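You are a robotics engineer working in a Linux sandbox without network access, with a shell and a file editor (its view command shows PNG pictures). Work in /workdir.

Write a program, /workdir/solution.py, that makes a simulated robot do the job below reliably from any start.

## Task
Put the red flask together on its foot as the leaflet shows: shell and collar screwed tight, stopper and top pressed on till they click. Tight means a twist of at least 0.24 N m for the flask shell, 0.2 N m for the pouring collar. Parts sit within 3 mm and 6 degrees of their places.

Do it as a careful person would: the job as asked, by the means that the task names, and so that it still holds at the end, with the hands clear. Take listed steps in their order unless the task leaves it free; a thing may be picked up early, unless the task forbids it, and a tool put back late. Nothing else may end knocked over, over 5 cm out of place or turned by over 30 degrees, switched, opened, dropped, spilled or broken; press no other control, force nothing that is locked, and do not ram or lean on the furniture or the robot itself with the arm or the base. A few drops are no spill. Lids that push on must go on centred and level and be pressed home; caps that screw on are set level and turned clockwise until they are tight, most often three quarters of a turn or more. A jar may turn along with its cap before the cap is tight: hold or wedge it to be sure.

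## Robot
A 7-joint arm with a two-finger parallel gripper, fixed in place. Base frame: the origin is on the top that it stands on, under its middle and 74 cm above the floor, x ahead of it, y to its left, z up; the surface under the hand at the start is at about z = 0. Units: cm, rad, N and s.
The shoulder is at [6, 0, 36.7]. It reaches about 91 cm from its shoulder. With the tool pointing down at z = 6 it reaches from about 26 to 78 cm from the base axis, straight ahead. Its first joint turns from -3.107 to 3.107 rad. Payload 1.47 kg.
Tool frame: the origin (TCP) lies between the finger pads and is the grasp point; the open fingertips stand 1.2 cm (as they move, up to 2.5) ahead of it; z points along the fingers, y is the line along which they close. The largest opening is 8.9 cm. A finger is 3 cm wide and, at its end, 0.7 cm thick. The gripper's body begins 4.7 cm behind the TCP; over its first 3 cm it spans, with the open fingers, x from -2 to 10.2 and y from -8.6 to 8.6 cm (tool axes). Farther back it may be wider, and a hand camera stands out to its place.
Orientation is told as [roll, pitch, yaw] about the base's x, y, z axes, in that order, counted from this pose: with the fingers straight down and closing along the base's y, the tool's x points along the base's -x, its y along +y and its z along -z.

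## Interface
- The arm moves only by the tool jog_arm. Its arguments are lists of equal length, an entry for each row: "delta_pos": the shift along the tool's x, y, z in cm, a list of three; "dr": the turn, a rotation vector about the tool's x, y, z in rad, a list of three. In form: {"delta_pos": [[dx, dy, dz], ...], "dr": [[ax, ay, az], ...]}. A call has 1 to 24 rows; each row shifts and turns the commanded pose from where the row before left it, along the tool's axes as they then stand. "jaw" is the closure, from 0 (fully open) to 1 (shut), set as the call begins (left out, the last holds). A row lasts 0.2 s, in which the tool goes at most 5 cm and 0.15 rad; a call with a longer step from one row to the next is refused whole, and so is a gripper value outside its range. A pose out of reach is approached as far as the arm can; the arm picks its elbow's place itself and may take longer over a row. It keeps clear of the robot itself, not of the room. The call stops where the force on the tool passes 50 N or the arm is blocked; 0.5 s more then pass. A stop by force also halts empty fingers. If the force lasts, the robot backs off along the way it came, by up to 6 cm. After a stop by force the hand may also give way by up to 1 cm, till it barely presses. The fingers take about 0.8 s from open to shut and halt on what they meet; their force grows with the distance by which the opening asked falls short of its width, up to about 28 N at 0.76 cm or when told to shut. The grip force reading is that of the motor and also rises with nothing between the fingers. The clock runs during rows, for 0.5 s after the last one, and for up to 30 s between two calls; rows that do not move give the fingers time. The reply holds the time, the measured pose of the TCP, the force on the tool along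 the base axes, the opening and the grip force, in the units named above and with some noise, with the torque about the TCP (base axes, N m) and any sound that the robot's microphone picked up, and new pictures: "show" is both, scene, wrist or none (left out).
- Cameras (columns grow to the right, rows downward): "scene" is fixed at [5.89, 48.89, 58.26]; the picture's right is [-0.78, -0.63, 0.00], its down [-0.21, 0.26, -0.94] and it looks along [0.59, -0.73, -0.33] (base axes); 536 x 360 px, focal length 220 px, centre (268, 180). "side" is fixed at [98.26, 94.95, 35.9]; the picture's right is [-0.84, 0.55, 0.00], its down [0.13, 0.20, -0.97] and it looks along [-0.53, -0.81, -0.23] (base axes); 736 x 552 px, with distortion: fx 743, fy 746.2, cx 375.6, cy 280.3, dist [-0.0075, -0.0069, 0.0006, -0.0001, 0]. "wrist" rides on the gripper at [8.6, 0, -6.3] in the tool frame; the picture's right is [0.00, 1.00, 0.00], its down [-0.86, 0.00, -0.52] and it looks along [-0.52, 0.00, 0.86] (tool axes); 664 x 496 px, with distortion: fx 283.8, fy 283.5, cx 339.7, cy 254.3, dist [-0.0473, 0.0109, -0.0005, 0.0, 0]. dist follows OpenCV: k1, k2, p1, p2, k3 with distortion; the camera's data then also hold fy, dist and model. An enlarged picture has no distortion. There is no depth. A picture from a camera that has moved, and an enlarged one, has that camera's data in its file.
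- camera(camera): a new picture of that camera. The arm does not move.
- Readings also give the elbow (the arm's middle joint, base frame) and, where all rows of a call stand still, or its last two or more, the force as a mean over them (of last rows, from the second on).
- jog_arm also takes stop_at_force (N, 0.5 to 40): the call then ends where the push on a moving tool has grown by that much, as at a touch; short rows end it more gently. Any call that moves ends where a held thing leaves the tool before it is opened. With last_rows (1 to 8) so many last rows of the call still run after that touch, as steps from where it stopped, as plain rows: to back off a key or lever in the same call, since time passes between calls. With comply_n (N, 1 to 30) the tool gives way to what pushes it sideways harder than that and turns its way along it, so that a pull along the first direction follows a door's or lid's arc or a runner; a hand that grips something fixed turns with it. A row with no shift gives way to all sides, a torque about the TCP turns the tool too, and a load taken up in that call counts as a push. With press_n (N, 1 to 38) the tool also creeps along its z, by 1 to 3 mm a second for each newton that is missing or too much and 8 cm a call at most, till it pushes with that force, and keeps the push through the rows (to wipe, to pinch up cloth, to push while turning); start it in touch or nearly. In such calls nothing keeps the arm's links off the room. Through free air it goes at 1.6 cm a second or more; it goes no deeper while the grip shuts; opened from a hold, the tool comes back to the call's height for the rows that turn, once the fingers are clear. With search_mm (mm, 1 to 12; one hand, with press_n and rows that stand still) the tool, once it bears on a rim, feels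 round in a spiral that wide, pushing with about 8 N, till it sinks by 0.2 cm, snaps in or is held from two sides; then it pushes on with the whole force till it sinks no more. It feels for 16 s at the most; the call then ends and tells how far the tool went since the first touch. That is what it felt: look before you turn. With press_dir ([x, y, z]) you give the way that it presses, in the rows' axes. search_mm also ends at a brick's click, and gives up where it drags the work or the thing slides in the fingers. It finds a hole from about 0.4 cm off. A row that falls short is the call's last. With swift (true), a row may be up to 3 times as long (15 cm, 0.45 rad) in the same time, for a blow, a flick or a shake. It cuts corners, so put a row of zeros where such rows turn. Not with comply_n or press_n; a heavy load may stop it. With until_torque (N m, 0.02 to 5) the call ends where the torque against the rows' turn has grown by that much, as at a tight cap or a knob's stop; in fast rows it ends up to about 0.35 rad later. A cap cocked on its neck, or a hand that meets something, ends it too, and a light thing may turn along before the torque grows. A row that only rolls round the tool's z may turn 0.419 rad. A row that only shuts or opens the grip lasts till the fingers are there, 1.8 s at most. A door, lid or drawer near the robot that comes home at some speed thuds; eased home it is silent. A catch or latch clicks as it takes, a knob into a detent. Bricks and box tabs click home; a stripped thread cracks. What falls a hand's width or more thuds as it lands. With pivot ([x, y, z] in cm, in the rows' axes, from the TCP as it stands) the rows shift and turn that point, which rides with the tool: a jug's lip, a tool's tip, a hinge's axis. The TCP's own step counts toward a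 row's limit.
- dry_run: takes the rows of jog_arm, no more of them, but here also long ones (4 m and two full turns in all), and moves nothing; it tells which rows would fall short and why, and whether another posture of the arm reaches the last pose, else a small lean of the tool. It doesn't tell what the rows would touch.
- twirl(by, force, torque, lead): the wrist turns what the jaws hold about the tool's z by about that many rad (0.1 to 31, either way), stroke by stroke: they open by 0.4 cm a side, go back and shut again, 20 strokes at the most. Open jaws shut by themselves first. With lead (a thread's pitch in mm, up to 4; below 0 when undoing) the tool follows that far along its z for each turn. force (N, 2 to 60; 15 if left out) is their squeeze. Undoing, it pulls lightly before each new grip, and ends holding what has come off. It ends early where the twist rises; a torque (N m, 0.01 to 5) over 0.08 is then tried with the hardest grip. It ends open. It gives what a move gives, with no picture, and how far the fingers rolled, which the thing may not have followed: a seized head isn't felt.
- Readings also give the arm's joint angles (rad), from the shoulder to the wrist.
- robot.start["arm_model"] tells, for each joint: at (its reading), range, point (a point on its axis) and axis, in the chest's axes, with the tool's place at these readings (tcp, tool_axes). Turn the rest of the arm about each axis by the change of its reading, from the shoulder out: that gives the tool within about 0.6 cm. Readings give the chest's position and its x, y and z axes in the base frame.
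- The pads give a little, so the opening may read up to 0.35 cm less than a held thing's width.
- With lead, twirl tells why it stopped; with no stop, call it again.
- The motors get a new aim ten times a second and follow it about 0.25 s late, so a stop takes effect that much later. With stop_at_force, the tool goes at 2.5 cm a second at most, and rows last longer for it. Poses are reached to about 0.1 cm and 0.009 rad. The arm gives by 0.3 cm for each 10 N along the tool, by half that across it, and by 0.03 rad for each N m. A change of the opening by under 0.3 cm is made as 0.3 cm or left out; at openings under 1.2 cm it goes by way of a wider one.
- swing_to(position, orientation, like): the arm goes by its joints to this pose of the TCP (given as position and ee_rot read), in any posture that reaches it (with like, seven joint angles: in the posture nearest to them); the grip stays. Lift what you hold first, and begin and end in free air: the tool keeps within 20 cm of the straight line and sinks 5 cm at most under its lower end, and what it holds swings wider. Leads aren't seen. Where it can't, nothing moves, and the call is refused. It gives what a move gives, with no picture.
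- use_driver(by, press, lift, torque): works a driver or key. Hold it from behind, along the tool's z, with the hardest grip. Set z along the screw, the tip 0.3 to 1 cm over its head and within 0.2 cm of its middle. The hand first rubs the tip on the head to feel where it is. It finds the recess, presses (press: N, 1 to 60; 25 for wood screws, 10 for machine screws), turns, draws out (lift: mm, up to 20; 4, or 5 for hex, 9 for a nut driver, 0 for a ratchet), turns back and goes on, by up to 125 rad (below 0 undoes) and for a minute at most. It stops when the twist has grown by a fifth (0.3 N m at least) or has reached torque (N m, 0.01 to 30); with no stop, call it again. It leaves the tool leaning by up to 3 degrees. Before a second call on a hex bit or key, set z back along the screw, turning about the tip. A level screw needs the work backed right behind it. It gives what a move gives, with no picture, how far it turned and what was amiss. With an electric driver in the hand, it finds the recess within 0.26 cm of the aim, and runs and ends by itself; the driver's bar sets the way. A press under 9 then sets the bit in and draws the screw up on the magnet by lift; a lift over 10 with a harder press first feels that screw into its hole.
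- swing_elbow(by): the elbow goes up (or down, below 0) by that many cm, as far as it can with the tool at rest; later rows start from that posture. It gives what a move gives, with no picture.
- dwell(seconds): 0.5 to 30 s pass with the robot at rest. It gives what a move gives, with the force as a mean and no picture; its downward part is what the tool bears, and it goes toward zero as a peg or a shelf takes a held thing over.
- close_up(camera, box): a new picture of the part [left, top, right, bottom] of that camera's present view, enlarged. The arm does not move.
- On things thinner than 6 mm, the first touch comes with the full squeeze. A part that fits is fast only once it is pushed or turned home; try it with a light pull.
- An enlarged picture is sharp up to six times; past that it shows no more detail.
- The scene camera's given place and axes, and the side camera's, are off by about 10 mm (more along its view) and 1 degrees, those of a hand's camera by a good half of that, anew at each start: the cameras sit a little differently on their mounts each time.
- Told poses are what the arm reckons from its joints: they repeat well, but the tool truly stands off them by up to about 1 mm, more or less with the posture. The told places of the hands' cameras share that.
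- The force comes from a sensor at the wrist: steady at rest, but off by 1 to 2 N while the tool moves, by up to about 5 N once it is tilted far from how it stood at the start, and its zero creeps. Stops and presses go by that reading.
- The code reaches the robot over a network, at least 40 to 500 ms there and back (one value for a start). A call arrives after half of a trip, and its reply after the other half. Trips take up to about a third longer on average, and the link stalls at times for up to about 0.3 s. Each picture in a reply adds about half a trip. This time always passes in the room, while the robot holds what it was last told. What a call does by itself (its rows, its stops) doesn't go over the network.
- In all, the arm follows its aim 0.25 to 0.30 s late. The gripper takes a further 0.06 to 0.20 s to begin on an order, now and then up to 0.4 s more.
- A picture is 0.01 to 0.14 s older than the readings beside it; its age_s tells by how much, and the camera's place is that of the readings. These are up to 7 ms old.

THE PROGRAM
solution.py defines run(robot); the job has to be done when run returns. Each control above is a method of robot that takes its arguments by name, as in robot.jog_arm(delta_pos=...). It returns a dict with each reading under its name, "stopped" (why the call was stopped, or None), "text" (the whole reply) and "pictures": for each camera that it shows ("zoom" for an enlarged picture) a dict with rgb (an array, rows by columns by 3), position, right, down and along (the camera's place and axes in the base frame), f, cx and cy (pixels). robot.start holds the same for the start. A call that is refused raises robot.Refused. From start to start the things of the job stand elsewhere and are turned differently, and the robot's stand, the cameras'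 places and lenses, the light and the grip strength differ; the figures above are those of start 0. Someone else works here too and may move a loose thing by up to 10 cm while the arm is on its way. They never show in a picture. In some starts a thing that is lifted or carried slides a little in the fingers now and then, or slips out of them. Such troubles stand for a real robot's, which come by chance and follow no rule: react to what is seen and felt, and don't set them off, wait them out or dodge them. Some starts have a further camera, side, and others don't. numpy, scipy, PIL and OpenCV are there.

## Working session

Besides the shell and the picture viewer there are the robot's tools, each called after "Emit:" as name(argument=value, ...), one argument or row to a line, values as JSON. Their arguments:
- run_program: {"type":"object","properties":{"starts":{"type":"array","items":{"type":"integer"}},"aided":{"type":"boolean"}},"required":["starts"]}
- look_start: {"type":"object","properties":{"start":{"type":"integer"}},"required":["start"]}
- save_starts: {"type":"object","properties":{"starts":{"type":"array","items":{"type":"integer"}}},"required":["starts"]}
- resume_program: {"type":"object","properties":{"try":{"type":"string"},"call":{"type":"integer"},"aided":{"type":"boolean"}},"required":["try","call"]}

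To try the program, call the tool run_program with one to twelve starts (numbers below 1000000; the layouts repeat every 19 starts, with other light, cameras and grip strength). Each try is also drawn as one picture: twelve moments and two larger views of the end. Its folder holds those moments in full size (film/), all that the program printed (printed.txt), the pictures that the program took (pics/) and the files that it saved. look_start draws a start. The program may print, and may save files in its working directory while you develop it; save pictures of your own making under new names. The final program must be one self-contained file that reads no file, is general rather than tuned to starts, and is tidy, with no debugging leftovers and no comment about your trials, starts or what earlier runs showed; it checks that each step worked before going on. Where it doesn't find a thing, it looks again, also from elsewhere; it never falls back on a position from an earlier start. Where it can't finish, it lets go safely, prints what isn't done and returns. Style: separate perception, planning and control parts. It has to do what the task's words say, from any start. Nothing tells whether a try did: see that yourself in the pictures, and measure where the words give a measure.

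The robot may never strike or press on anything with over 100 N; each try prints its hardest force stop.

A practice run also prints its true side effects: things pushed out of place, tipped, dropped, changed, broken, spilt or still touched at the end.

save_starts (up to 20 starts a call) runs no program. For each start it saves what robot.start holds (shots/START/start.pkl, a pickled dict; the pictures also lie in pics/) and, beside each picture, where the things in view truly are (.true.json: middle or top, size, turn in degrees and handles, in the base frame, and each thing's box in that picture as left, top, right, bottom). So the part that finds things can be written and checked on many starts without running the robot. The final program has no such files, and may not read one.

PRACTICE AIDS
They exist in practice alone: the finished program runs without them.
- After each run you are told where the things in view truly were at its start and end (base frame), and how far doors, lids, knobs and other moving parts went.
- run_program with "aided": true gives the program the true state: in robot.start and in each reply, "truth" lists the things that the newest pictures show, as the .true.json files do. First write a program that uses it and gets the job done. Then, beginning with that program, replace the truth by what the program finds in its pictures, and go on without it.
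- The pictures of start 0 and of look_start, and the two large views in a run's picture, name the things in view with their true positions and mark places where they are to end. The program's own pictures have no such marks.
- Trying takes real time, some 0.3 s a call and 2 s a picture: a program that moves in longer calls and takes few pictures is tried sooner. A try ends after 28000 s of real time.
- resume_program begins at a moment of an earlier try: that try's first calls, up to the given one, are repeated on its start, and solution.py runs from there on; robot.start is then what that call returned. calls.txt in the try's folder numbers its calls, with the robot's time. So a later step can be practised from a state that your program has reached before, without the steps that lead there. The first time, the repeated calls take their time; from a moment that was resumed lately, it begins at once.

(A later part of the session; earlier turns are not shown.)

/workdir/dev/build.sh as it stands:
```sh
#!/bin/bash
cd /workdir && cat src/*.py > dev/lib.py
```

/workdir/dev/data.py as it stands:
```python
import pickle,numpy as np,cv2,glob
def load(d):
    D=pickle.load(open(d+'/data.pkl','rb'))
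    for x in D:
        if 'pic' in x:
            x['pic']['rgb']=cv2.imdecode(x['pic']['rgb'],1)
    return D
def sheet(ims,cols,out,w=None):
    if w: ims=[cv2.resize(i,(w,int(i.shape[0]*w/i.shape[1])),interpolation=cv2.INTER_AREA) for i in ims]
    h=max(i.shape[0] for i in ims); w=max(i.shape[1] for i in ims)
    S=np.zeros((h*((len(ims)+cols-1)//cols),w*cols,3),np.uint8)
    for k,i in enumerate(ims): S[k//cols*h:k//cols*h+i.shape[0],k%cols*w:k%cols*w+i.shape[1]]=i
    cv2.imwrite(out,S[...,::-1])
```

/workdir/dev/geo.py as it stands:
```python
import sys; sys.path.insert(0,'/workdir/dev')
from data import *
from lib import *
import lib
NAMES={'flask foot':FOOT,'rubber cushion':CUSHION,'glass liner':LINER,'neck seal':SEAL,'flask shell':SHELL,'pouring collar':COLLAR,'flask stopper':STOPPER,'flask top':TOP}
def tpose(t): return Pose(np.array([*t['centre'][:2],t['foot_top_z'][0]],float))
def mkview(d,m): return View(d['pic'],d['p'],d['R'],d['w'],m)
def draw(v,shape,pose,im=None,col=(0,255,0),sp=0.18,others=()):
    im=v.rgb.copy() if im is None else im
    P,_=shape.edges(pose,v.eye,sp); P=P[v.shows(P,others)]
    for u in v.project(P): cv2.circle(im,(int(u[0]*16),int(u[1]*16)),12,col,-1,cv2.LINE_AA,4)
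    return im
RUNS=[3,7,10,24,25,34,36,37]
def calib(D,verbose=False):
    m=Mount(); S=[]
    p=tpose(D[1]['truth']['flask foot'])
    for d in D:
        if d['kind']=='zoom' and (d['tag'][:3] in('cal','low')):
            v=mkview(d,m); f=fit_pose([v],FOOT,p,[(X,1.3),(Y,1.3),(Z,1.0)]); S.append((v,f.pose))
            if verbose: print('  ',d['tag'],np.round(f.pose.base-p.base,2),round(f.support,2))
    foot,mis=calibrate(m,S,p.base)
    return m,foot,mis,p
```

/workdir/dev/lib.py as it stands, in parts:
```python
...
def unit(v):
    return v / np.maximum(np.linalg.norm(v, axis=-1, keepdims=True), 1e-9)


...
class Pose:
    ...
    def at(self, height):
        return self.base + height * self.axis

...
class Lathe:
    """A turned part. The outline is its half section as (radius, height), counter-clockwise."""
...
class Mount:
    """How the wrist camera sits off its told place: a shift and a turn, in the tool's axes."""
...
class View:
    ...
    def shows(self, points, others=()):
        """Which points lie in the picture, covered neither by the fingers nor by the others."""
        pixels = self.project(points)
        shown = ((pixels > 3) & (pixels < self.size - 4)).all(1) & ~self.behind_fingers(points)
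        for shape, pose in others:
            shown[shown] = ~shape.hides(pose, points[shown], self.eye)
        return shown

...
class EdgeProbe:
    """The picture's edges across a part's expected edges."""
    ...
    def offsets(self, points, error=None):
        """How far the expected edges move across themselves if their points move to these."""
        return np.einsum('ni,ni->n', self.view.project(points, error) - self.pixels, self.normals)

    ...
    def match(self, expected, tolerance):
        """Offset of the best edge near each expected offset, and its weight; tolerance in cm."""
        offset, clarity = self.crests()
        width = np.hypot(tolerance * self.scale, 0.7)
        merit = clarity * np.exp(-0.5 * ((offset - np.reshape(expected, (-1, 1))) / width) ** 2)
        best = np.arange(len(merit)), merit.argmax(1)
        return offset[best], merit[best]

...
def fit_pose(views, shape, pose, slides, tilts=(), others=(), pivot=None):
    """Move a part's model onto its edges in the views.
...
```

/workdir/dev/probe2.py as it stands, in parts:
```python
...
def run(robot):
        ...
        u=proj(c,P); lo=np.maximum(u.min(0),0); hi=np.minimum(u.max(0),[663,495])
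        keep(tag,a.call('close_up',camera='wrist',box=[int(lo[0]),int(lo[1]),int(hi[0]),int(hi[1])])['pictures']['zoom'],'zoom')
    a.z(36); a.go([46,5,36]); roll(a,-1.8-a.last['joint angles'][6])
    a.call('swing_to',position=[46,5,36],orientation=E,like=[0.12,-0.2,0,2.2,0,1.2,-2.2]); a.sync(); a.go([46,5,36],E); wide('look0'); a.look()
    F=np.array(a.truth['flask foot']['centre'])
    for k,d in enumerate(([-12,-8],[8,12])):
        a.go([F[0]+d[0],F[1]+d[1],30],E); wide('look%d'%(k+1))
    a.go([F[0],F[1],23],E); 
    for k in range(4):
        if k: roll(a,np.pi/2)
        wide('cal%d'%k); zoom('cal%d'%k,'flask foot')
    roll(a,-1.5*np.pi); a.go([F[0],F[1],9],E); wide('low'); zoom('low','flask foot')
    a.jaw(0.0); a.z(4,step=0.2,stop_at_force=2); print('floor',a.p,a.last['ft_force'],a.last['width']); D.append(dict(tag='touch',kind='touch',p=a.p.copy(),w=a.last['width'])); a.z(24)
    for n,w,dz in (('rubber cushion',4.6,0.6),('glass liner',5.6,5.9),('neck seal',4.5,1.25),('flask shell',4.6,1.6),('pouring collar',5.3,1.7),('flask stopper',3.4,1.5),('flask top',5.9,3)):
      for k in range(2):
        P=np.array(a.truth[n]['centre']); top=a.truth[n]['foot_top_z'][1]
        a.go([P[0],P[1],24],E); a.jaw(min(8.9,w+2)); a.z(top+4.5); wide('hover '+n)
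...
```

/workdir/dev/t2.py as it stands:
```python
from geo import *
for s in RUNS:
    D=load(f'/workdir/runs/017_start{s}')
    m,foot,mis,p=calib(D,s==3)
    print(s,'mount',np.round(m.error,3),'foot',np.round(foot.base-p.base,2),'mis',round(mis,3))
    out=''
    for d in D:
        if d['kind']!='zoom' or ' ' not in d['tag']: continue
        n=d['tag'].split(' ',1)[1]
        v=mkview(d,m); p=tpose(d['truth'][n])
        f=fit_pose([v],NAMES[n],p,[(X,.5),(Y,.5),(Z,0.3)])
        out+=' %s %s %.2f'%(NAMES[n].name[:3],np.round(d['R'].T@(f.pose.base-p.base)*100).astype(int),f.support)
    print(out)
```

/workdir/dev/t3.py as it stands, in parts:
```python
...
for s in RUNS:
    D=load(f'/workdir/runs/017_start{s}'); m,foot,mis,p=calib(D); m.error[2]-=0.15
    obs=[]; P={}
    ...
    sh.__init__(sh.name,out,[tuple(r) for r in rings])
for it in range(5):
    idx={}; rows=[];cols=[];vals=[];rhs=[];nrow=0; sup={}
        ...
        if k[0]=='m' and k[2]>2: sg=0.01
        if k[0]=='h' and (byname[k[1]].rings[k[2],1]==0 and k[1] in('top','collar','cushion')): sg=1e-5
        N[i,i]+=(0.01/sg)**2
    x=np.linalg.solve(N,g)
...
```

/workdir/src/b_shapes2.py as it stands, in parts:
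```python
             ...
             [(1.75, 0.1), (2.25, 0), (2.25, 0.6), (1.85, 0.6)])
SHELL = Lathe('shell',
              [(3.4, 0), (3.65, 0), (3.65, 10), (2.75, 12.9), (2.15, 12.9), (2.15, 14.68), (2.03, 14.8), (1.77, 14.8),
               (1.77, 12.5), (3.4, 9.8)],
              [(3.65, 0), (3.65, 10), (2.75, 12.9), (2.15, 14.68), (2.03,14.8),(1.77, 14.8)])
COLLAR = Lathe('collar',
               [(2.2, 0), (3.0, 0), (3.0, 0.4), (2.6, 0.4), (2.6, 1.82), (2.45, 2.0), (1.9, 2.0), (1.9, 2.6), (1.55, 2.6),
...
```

View /tmp/a.png

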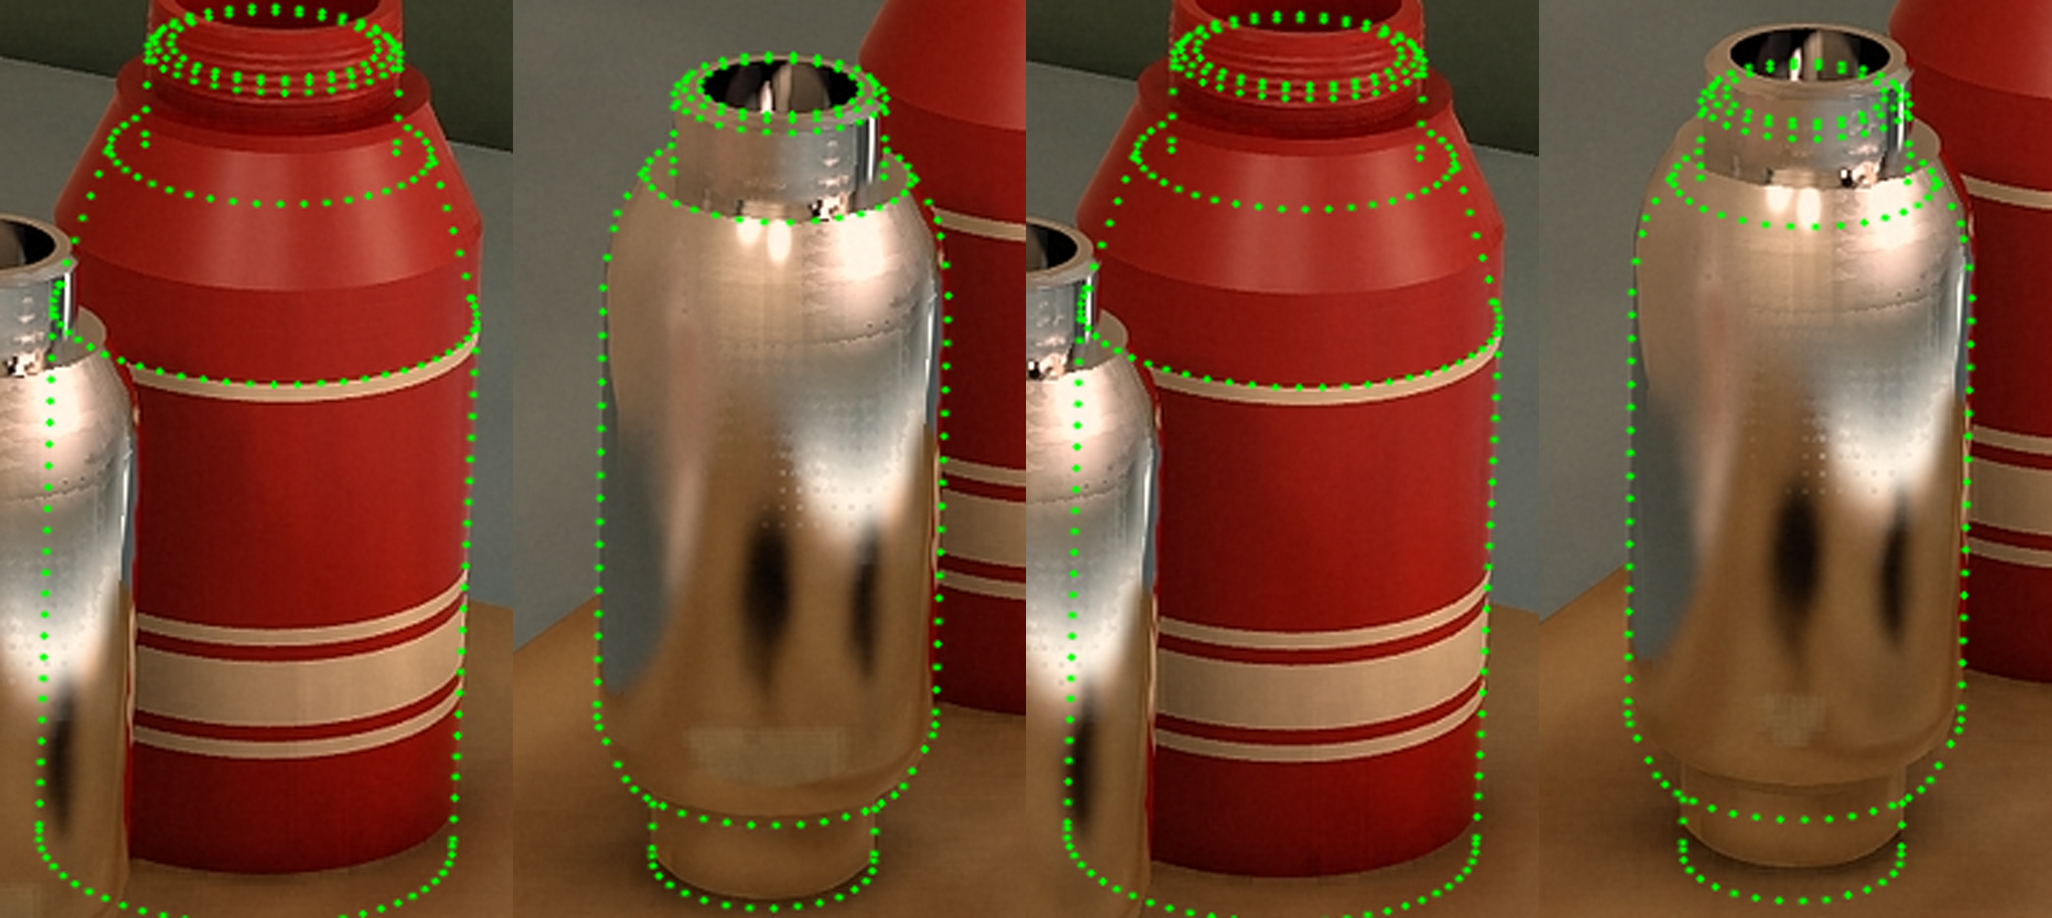

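View /tmp/b.png

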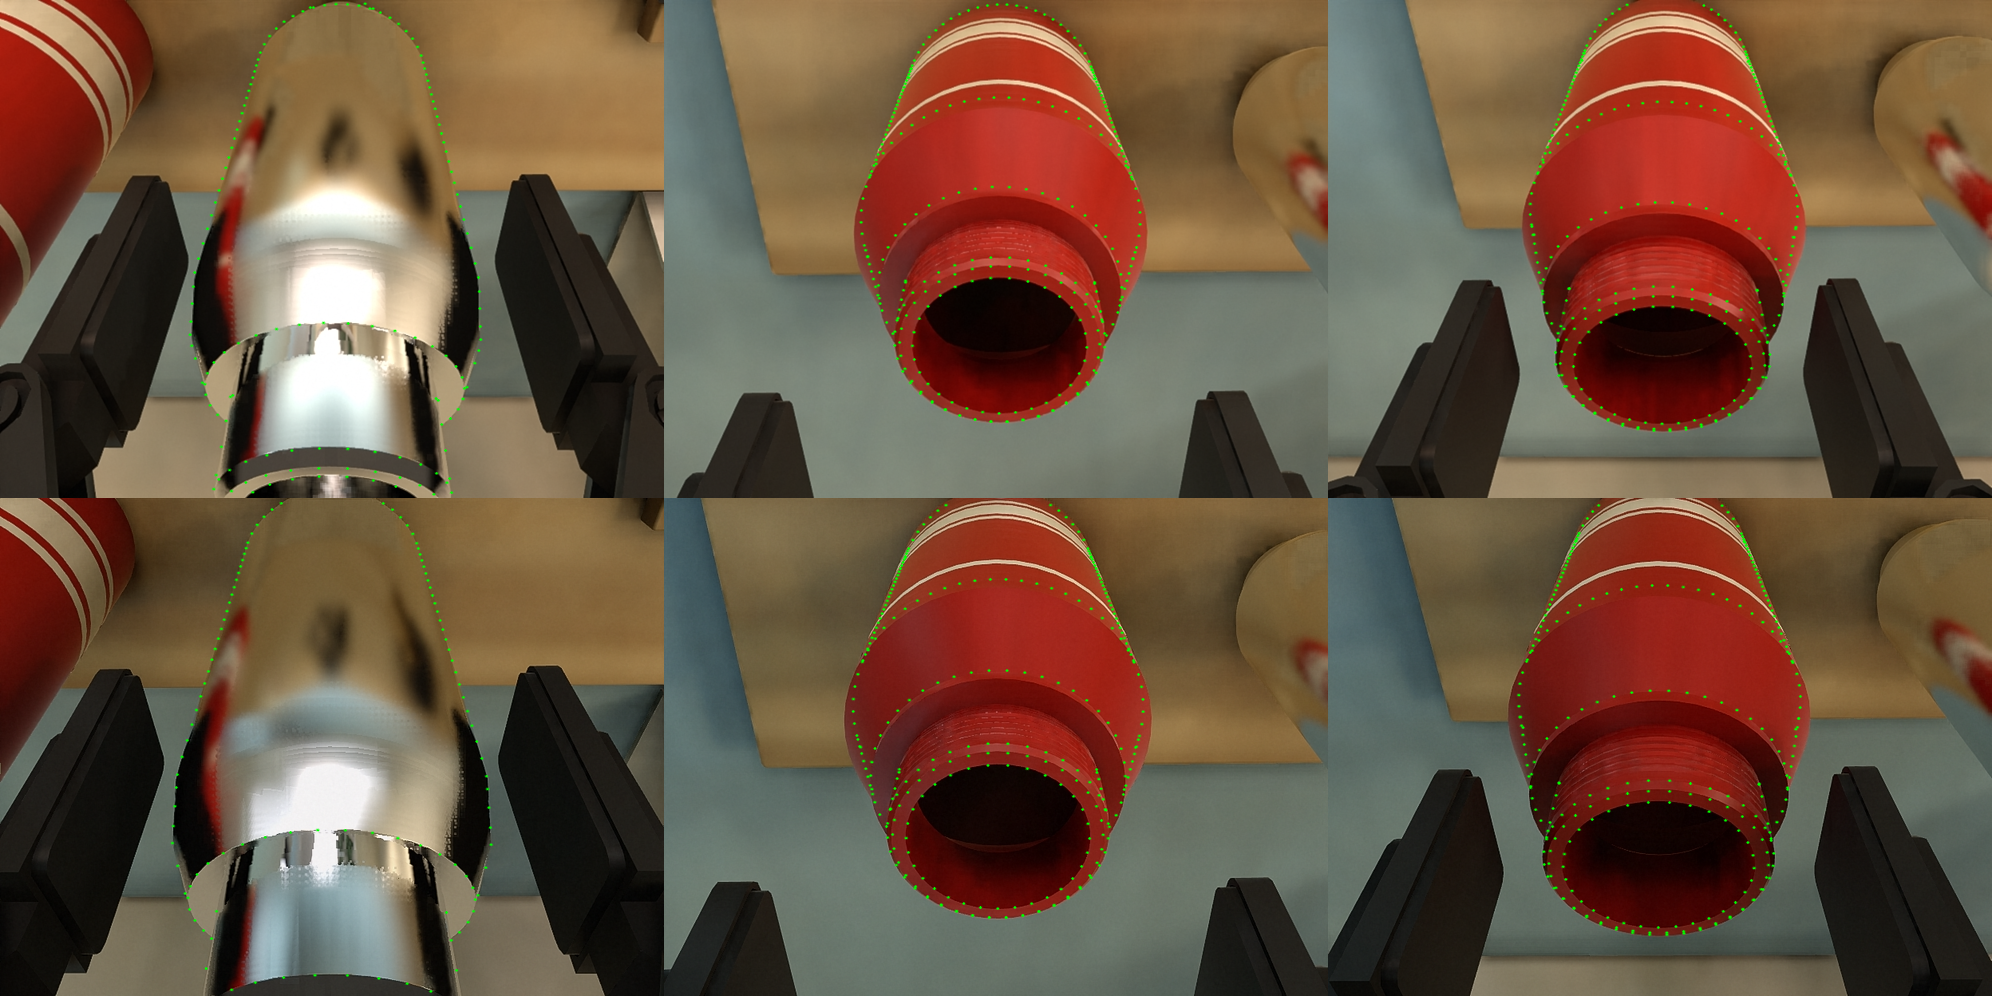

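```bash
cd /workdir && python3 - <<'E'
s=open('src/b_shapes2.py').read()
a=s.index("SHELL = "); b=s.index("COLLAR = ")
s=s[:a]+'''SHELL = Lathe('shell',
              [(3.4, 0), (3.7, 0), (3.7, 10.6), (2.75, 13.2), (2.15, 13.2), (2.15, 14.68), (2.03, 14.8), (1.77, 14.8),
               (1.77, 12.8), (3.4, 10.4)],
              [(3.7, 0), (3.7, 10.6), (2.75, 13.2), (2.15, 14.68), (2.03,14.8),(1.77, 14.8),(3.7,2.2),(3.7,2.75),(3.7,4.05),(3.7,4.6),(3.7,8.7),(3.7,9.0)])
'''+s[b:]
open('src/b_shapes2.py','w').write(s)
s=open('dev/t3.py').read()
s=s.replace("m.error[2]-=0.15","pass").replace("(byname[k[1]].rings[k[2],1]==0 and k[1] in('top','collar','cushion'))","(k[2]==0 and k[1] in('top','collar','shell') or byname[k[1]].rings[k[2],1]>byname[k[1]].height-1e-3)")
s=s.replace("        N[i,i]+=(0.01/sg)**2","        if k[0]=='m' and k[2]==5: sg=1e-5\n        if k[0]=='r' and k[1]=='shell' and k[2]>5: sg=1e-4\n        N[i,i]+=(0.01/sg)**2").replace("range(5)","range(4)")
open('dev/t3.py','w').write(s)
E
dev/build.sh; cd dev; export OMP_NUM_THREADS=1; python3 t3.py & python3 t4.py; wait
```

```text
Fit(pose=Pose(base=array([ 45.41582512, -12.00128139,   1.53432352]), axis=array([-0.01215364,  0.0033843 ,  0.99992041])), support=0.368166650091672)
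Fit(pose=Pose(base=array([54.10431639, -1.14601863,  2.69288649]), axis=array([-0.01227385,  0.00341812,  0.99991883])), support=0.44173187440065287)
Fit(pose=Pose(base=array([ 45.21857808, -12.46827047,   1.35195867]), axis=array([-0.00993684,  0.00276189,  0.99994681])), support=0.3827923310106237)
Fit(pose=Pose(base=array([53.53947801, -3.06764017,  1.29511851]), axis=array([-0.00820075,  0.00227604,  0.99996378])), support=0.2616966227108037)
[-0.14256367  0.22001284  0.        ] 0.5072397963933839
[-0.05399981  0.16427899  0.        ] 0.6138090982626268
[-0.06717943  0.18188304  0.        ] 0.6004871217599491
[-0.04457505  0.10887115  0.        ] 0.6420454230089386
[-0.02274341 -0.03128017  0.        ] 0.606124624642638
[ 0.00032548 -0.02176131  0.        ] 0.5485055043220208
rms 0.010299206359812808 view noise 0.010722795789228903
rms 0.009416764557547969 view noise 0.011126390690452707
rms 0.006932261505502991 view noise 0.010634910633782862
rms 0.006861048447344837 view noise 0.010563543956822258
foot (3.37,2.06):0.66 (3.25,2.20):0.71 (3.04,2.20):0.89 (2.70,1.10):0.84 (2.50,1.12):0.70 (2.35,0.94):0.74 (2.33,0.55):0.60
cushion (2.29,0.11):0.73 (2.28,1.80):0.70 (2.09,1.80):0.67 (1.94,1.64):0.82 (1.94,0.50):0.52
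liner (2.29,1.23):0.67 (2.15,12.20):0.68 (1.70,13.55):0.71 (1.55,13.70):0.74 (1.29,13.70):0.69
seal (1.76,0.08):0.73 (2.25,-0.01):0.90 (2.25,0.60):0.78 (1.84,0.60):0.65
shell (3.66,0.00):0.69 (3.67,10.80):0.74 (2.68,13.20):0.82 (2.13,14.69):0.77 (2.04,14.80):0.76 (1.76,14.80):0.88 (3.70,2.21):0.85 (3.70,2.97):0.75 (3.70,4.06):0.73 (3.70,4.79):0.83 (3.70,8.81):0.83 (3.70,9.20):0.80
collar (2.99,-0.00):0.82 (2.99,0.40):0.81 (2.54,1.89):0.82 (2.45,2.02):0.76 (1.90,2.01):0.54 (1.90,2.60):0.70 (1.54,2.60):0.71 (1.34,2.40):0.81
stopper (1.29,0.19):0.84 (1.70,1.98):0.71 (1.71,3.40):0.66 (1.50,3.60):0.71
top (2.96,0.00):0.87 (2.96,4.59):0.70 (2.76,4.80):0.64
3 [ 0.495  0.164  0.033  0.01  -0.007 -0.   ] [(-7, 12), (-2, 16), (-6, 16), (-1, 17), (-7, 19), (-1, 8), (-6, 10), (-2, 9)]
7 [-0.507 -0.658  0.783  0.001  0.001  0.002] [(-7, -3), (-2, 0), (-6, -1), (-2, 0), (-8, 2), (-1, -6), (-8, -5), (-2, -6)]
10 [ 0.925  0.505 -0.13   0.001 -0.007 -0.001] [(0, 9), (-7, 2), (-2, 3), (-6, 2), (-10, 7), (-5, 5), (0, 7), (-6, 6)]
24 [-0.167  0.295  0.376  0.011 -0.004 -0.001] [(1, 7), (-4, 12), (0, 10), (-3, 12), (0, 13), (-4, 3), (1, 6), (-3, 8)]
25 [-0.053 -0.094  0.043 -0.005  0.004  0.   ] [(-8, 0), (-4, 3), (-6, 2), (-3, 5), (-8, 8), (-3, 6), (-6, -1), (0, -2)]
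34 [-0.27   0.038  0.614  0.006 -0.011 -0.001] [(-3, 5), (-8, -3), (-4, 6), (-6, -4), (-7, 1), (-11, 1), (-5, 1), (-9, 0)]
36 [-0.232  0.275  0.145  0.004 -0.008 -0.   ] [(-3, 0), (-6, 4), (-5, 2), (-5, 5), (-2, 7), (-8, -2), (-6, 7), (-8, -1)]
37 [ 0.337 -0.43   0.117 -0.     0.005  0.001] [(-2, 0), (-7, 5), (-1, 1), (-7, 7), (-1, 7), (-5, -3), (0, -3), (-6, 0)]
```

View /tmp/a.png

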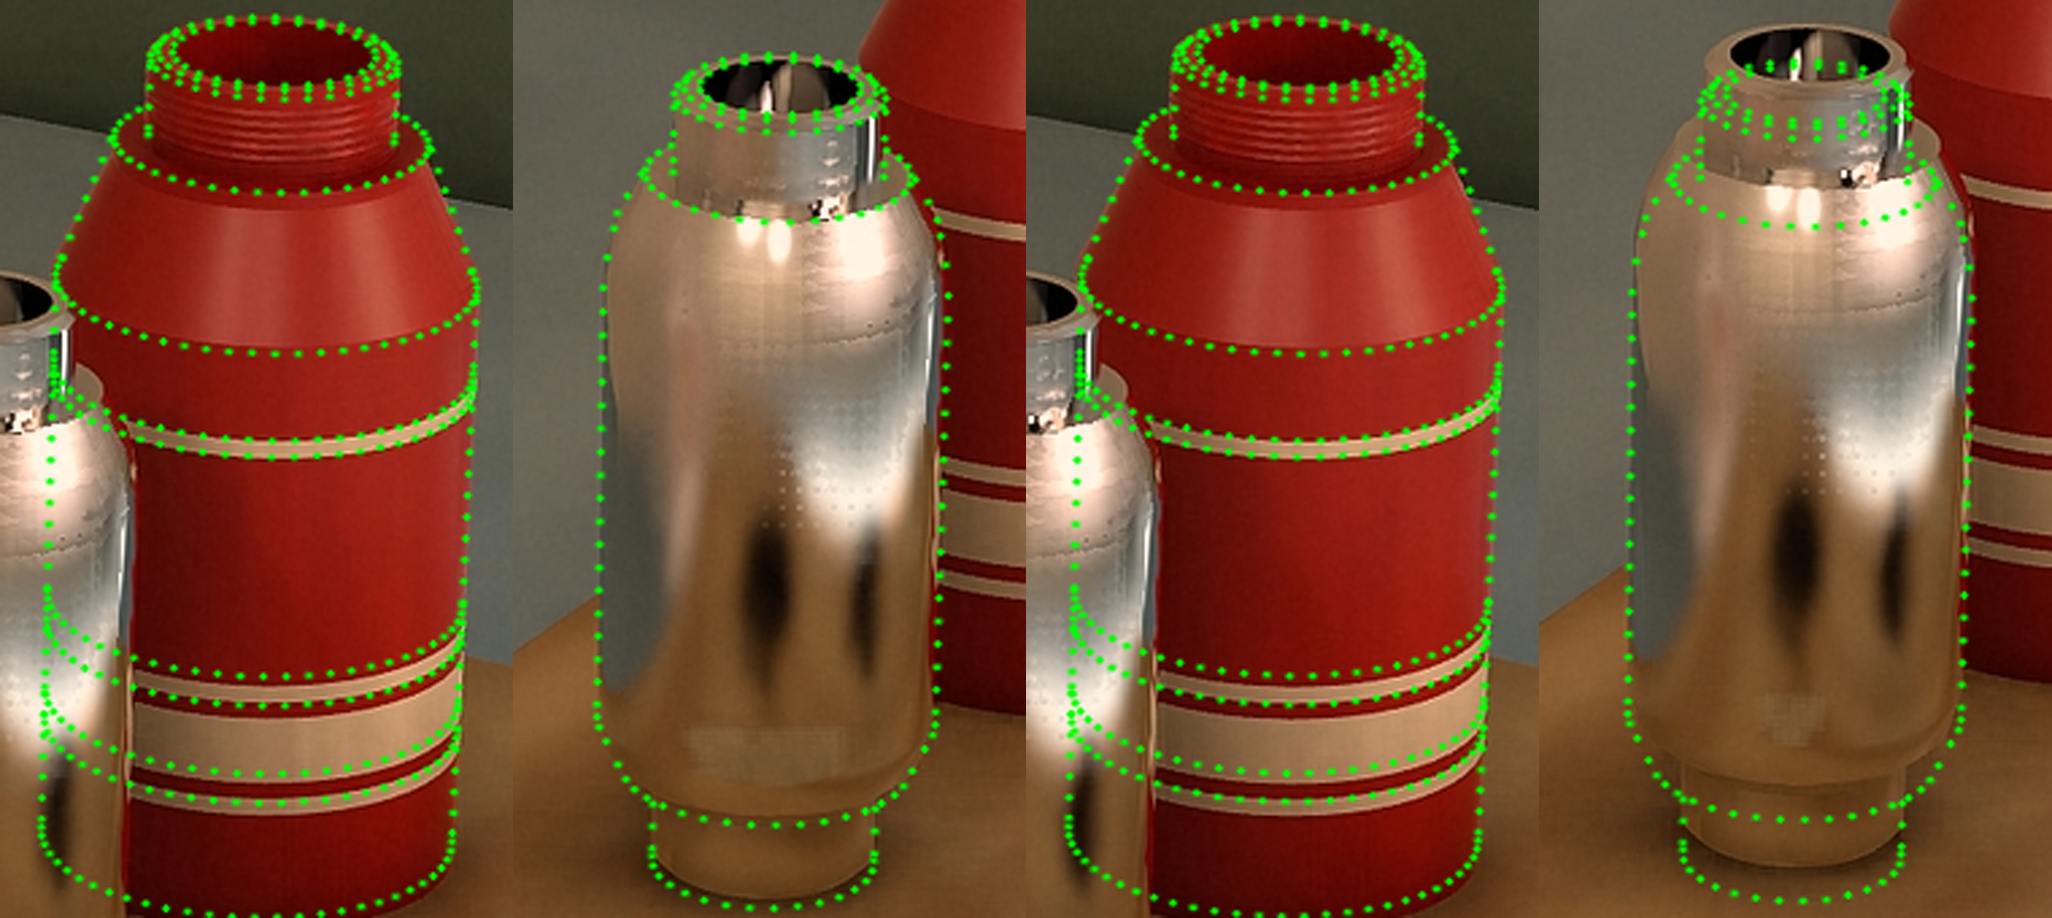

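```bash
cd /workdir && cat > src/b_shapes2.py <<'E'

FOOT = Lathe('foot',
             [(0, 0), (4.05, 0), (4.05, 0.8), (3.37, 1.0), (3.37, 2.07), (3.25, 2.2), (3.04, 2.2),
              (3.04, 0.5), (2.7, 0.5), (2.7, 1.1), (2.5, 1.1), (2.35, 0.95), (2.35, 0.5), (0, 0.5)],
             [(3.37, 2.07), (3.25, 2.2), (3.04, 2.2), (2.7, 1.1), (2.5, 1.1), (2.35, 0.95),
              (2.35, 0.5)])
CUSHION = Lathe('cushion',
                [(0, 0), (2.2, 0), (2.29, 0.1), (2.29, 1.8), (2.1, 1.8), (1.94, 1.65), (1.94, 0.5),
                 (0, 0.5)],
                [(2.29, 0.1), (2.29, 1.8), (2.1, 1.8), (1.94, 1.65), (1.94, 0.5)])
LINER = Lathe('liner',
              [(0, 0), (1.85, 0), (1.85, 1.5), (2.4, 1.5), (2.68, 2.1), (2.78, 2.8), (2.78, 10.3),
               (2.6, 11.3), (2.15, 12.2), (1.7, 12.2), (1.7, 13.55), (1.55, 13.7), (1.3, 13.7),
               (1.3, 9), (0, 9)],
              [(1.85, 0), (2.15, 12.2), (1.7, 13.55), (1.55, 13.7), (1.3, 13.7)])
SEAL = Lathe('seal',
             [(1.75, 0.1), (1.85, 0), (2.25, 0), (2.25, 0.6), (1.85, 0.6), (1.75, 0.5)],
             [(1.75, 0.1), (2.25, 0), (2.25, 0.6), (1.85, 0.6)])
SHELL = Lathe('shell',
              [(3.4, 0), (3.67, 0), (3.67, 10.8), (2.68, 13.2), (2.14, 13.2), (2.14, 14.69),
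               (2.04, 14.8), (1.76, 14.8), (1.76, 12.8), (3.4, 10.4)],
              [(3.67, 0), (3.67, 10.8), (2.68, 13.2), (2.14, 14.69), (2.04, 14.8), (1.76, 14.8)]
              + [(3.68, z) for z in (2.4, 2.7, 2.95, 4.25, 4.5, 4.8, 8.9, 9.2)])
COLLAR = Lathe('collar',
               [(2.2, 0), (3.0, 0), (3.0, 0.4), (2.55, 0.4), (2.55, 1.9), (2.45, 2.0), (1.9, 2.0),
                (1.9, 2.6), (1.55, 2.6), (1.35, 2.4), (1.35, 1.6), (2.2, 1.6)],
               [(3.0, 0), (3.0, 0.4), (2.55, 1.9), (2.45, 2.0), (1.9, 2.0), (1.9, 2.6), (1.55, 2.6),
                (1.35, 2.4)])
STOPPER = Lathe('stopper',
                [(0, 0), (1.1, 0), (1.29, 0.2), (1.29, 2.0), (1.7, 2.0), (1.7, 3.4), (1.5, 3.6),
                 (0, 3.6)],
                [(1.29, 0.2), (1.7, 2.0), (1.7, 3.4), (1.5, 3.6)])
TOP = Lathe('top',
            [(2.7, 0), (2.96, 0), (2.96, 4.6), (2.76, 4.8), (0, 4.8), (0, 4.5), (2.7, 4.5)],
            [(2.96, 0), (2.96, 4.6), (2.76, 4.8)])
E
dev/build.sh; cd dev; cat > t5.py <<'E'
from geo import *
M=pickle.load(open('mounts.pkl','rb')); R={}
for s in RUNS:
    D=load(f'/workdir/runs/017_start{s}'); m=Mount(); m.error=M[s]
    for n,sh in (('glass liner',LINER),('flask shell',SHELL)):
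      for d in D:
        if d['kind']=='touch' or (d['kind']=='zoom' and n not in d['tag']): continue
        v=mkview(d,m); p=tpose(d['truth'][n])
        if not v.shows(np.array([p.at(0),p.at(13)])).all() and d['kind']=='wide': continue
        f=fit_pose([v],sh,p,[(X,.25),(Y,.25)])
        pr=EdgeProbe(v,sh,f.pose,0.3,spacing=0.12); off,w=pr.match(0,0.1 if sh is LINER else 0.03)
        loc=pr.points-f.pose.base; rad=unit(loc*[1,1,0]); dr=pr.offsets(pr.points+.01*rad)*100
        for z,r,o,ww,g in zip(loc[:,2],np.hypot(*loc.T[:2]),off,w,dr):
            if ww>0.3 and abs(g)>0.5*pr.scale: R.setdefault((sh.name,round(z*2)/2 if sh is LINER else round(z,2),round(r,1)),[]).append(o/g)
for k in sorted(R):
    if len(R[k])>(40 if k[0]=='liner' else 400): print(k[0],float(k[1]),float(k[2]),len(R[k]),round(float(np.median(R[k])),3))
E
python3 t5.py; python3 t2.py
```

```text
liner 0.0 1.8 583 -0.103
liner 0.0 1.9 492 -0.085
liner 1.5 2.4 954 -0.038
liner 1.5 2.5 70 -0.0
liner 2.0 2.5 68 -0.002
liner 2.0 2.6 67 -0.003
liner 2.0 2.7 2783 -0.026
liner 2.5 2.7 434 0.014
liner 2.5 2.8 276 0.019
liner 3.0 2.8 1438 0.01
liner 3.5 2.8 533 0.011
liner 4.0 2.8 528 0.01
liner 4.5 2.8 511 0.012
liner 5.0 2.8 519 0.002
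liner 5.5 2.8 522 -0.006
liner 6.0 2.8 641 -0.012
liner 6.5 2.8 567 -0.011
liner 7.0 2.8 587 -0.003
liner 7.5 2.8 525 0.005
liner 8.0 2.8 574 0.01
liner 8.5 2.8 566 0.006
liner 9.0 2.8 540 -0.001
liner 9.5 2.8 526 -0.002
liner 10.0 2.8 665 0.006
liner 10.5 2.7 373 0.032
liner 10.5 2.8 747 0.017
liner 11.0 2.6 267 0.021
liner 11.0 2.7 262 0.019
liner 11.5 2.4 131 -0.02
liner 11.5 2.5 259 -0.022
liner 11.5 2.6 1070 0.01
liner 12.0 1.7 274 -0.003
liner 12.0 2.1 2056 -0.001
liner 12.0 2.2 3070 -0.002
liner 12.0 2.3 238 -0.014
liner 12.5 1.7 434 -0.032
liner 13.0 1.7 544 -0.02
liner 13.5 1.3 4243 -0.022
liner 13.5 1.5 2004 0.007
liner 13.5 1.6 2427 0.006
liner 13.5 1.7 6000 0.007
shell 0.0 3.7 3510 0.004
shell 2.4 3.7 2661 0.051
shell 2.7 3.7 2880 0.023
shell 2.95 3.7 2309 0.037
shell 4.25 3.7 2277 -0.014
shell 4.5 3.7 3867 -0.05
shell 4.8 3.7 4356 0.018
shell 8.9 3.7 1457 -0.028
shell 9.2 3.7 4304 -0.009
shell 10.8 3.7 5845 0.008
shell 13.2 2.7 4948 -0.002
shell 14.69 2.1 4277 -0.002
shell 14.8 1.8 4709 -0.009
shell 14.8 2.0 3584 0.001
   cal0 [ 0.22 -0.03 -0.08] 0.68
   cal1 [-0.26 -0.17 -0.06] 0.69
   cal2 [-0.38  0.28 -0.03] 0.64
   cal3 [ 0.08  0.42 -0.06] 0.67
   low [ 0.22 -0.23 -0.06] 0.65
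3 mount [ 0.545  0.142  0.063  0.009 -0.009 -0.   ] foot [-0.09  0.13  0.  ] mis 0.014
 cus [15  9  5] 0.70 cus [16  8  4] 0.68 lin [19  6  1] 0.61 lin [20  6  3] 0.63 sea [16 10  1] 0.74 sea [18  9  1] 0.74 she [22  7 -4] 0.70 she [25  8 -3] 0.70 col [8 5 1] 0.75 col [8 4 4] 0.76 sto [17  2  2] 0.68 sto [18  2  1] 0.66 top [10  5  4] 0.77 top [12  3  3] 0.68
7 mount [-0.452 -0.709  0.818 -0.001 -0.002  0.002] foot [-0.08 -0.04  0.  ] mis 0.021
 cus [ 3 -4  3] 0.70 cus [ 4 -6  3] 0.66 lin [ 9 -8  2] 0.59 lin [  9 -10   3] 0.62 sea [ 6 -5  2] 0.71 sea [ 6 -4  1] 0.74 she [11 -5 -3] 0.67 she [13 -8 -2] 0.66 col [-2 -7  3] 0.73 col [-3 -9  1] 0.72 sto [  9 -13  -3] 0.70 sto [  7 -13  -1] 0.69 top [ -1 -10   3] 0.74 top [ 0 -9  4] 0.66
10 mount [ 0.9    0.499 -0.172  0.001 -0.005 -0.001] foot [-0.01  0.1   0.  ] mis 0.015
 cus [ 3 -4  2] 0.70 cus [ 4 -4  2] 0.67 lin [ 2  2 -3] 0.58 lin [ 3  0 -2] 0.60 sea [ 6 -3 -1] 0.73 sea [ 4 -3 -2] 0.71 she [ 14  -1 -10] 0.64 she [12 -4 -8] 0.62 col [4 0 0] 0.71 col [ 3 -1  1] 0.72 sto [ 8  5 -4] 0.73 sto [ 6  4 -5] 0.67 top [ 8  0 -1] 0.74 top [7 0 0] 0.68
24 mount [-0.184  0.337  0.352  0.013 -0.003 -0.001] foot [0.02 0.08 0.  ] mis 0.014
 cus [ 9 10  0] 0.71 cus [9 7 2] 0.68 lin [ 8 11 -3] 0.58 lin [ 8  9 -2] 0.62 sea [10  8  0] 0.74 sea [11 11 -2] 0.72 she [10 11 -8] 0.66 she [12 14 -5] 0.65 col [3 2 0] 0.74 col [3 2 3] 0.72 sto [ 5  7 -1] 0.69 sto [ 4  9 -1] 0.65 top [9 4 1] 0.75 top [5 7 0] 0.68
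25 mount [-0.01  -0.09   0.055 -0.004  0.003  0.   ] foot [-0.09 -0.01  0.  ] mis 0.015
 cus [7 0 3] 0.70 cus [ 6 -1  3] 0.68 lin [ 8 -2  1] 0.60 lin [12 -4 -2] 0.64 sea [8 1 1] 0.73 sea [10  2  2] 0.73 she [16  0 -8] 0.71 she [15  0 -6] 0.71 col [7 3 0] 0.75 col [ 7  2 -2] 0.71 sto [ 7 -5 -2] 0.70 sto [ 9 -6 -2] 0.66 top [ 0 -4  5] 0.78 top [2 0 3] 0.69
34 mount [-0.262  0.074  0.614  0.007 -0.011 -0.001] foot [-0.04  0.07  0.  ] mis 0.019
 cus [ 2 -7  7] 0.67 cus [ 2 -6  6] 0.65 lin [10  4 -3] 0.60 lin [13  4  0] 0.63 sea [ 4 -5  5] 0.74 sea [ 1 -6  8] 0.72 she [  9  -4 -12] 0.69 she [ 10  -2 -10] 0.68 col [ 6 -4 -3] 0.72 col [ 9 -5  2] 0.73 sto [ 7 -1 -5] 0.68 sto [ 9 -1 -4] 0.68 top [ 7 -4 10] 0.77 top [ 8 -4  8] 0.68
36 mount [-0.173  0.234  0.181  0.002 -0.01  -0.   ] foot [-0.05  0.01  0.  ] mis 0.015
 cus [ 9 -4  2] 0.70 cus [11 -5  1] 0.68 lin [11 -4  3] 0.60 lin [ 9 -5  2] 0.62 sea [11 -2  1] 0.73 sea [13 -2  0] 0.73 she [ 8  4 -6] 0.68 she [15 -1 -2] 0.68 col [ 6 -9  3] 0.75 col [  5 -11   4] 0.72 sto [15 -2  0] 0.69 sto [15 -1  4] 0.67 top [ 8 -8  6] 0.76 top [  9 -11   8] 0.66
37 mount [ 0.334 -0.452  0.107 -0.001  0.006  0.001] foot [-0.02  0.    0.  ] mis 0.014
 cus [ 7 -3  2] 0.72 cus [ 7 -3  1] 0.70 lin [ 3 -1 -2] 0.62 lin [ 1 -2  1] 0.59 sea [10 -1 -1] 0.73 sea [11 -1 -2] 0.76 she [ 9  3 -8] 0.65 she [ 8  3 -5] 0.64 col [ 0 -7  2] 0.74 col [-2 -8  2] 0.74 sto [-1 -4 -3] 0.70 sto [ 1 -5  0] 0.67 top [ 4 -7  1] 0.78 top [ 5 -5  2] 0.67
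```

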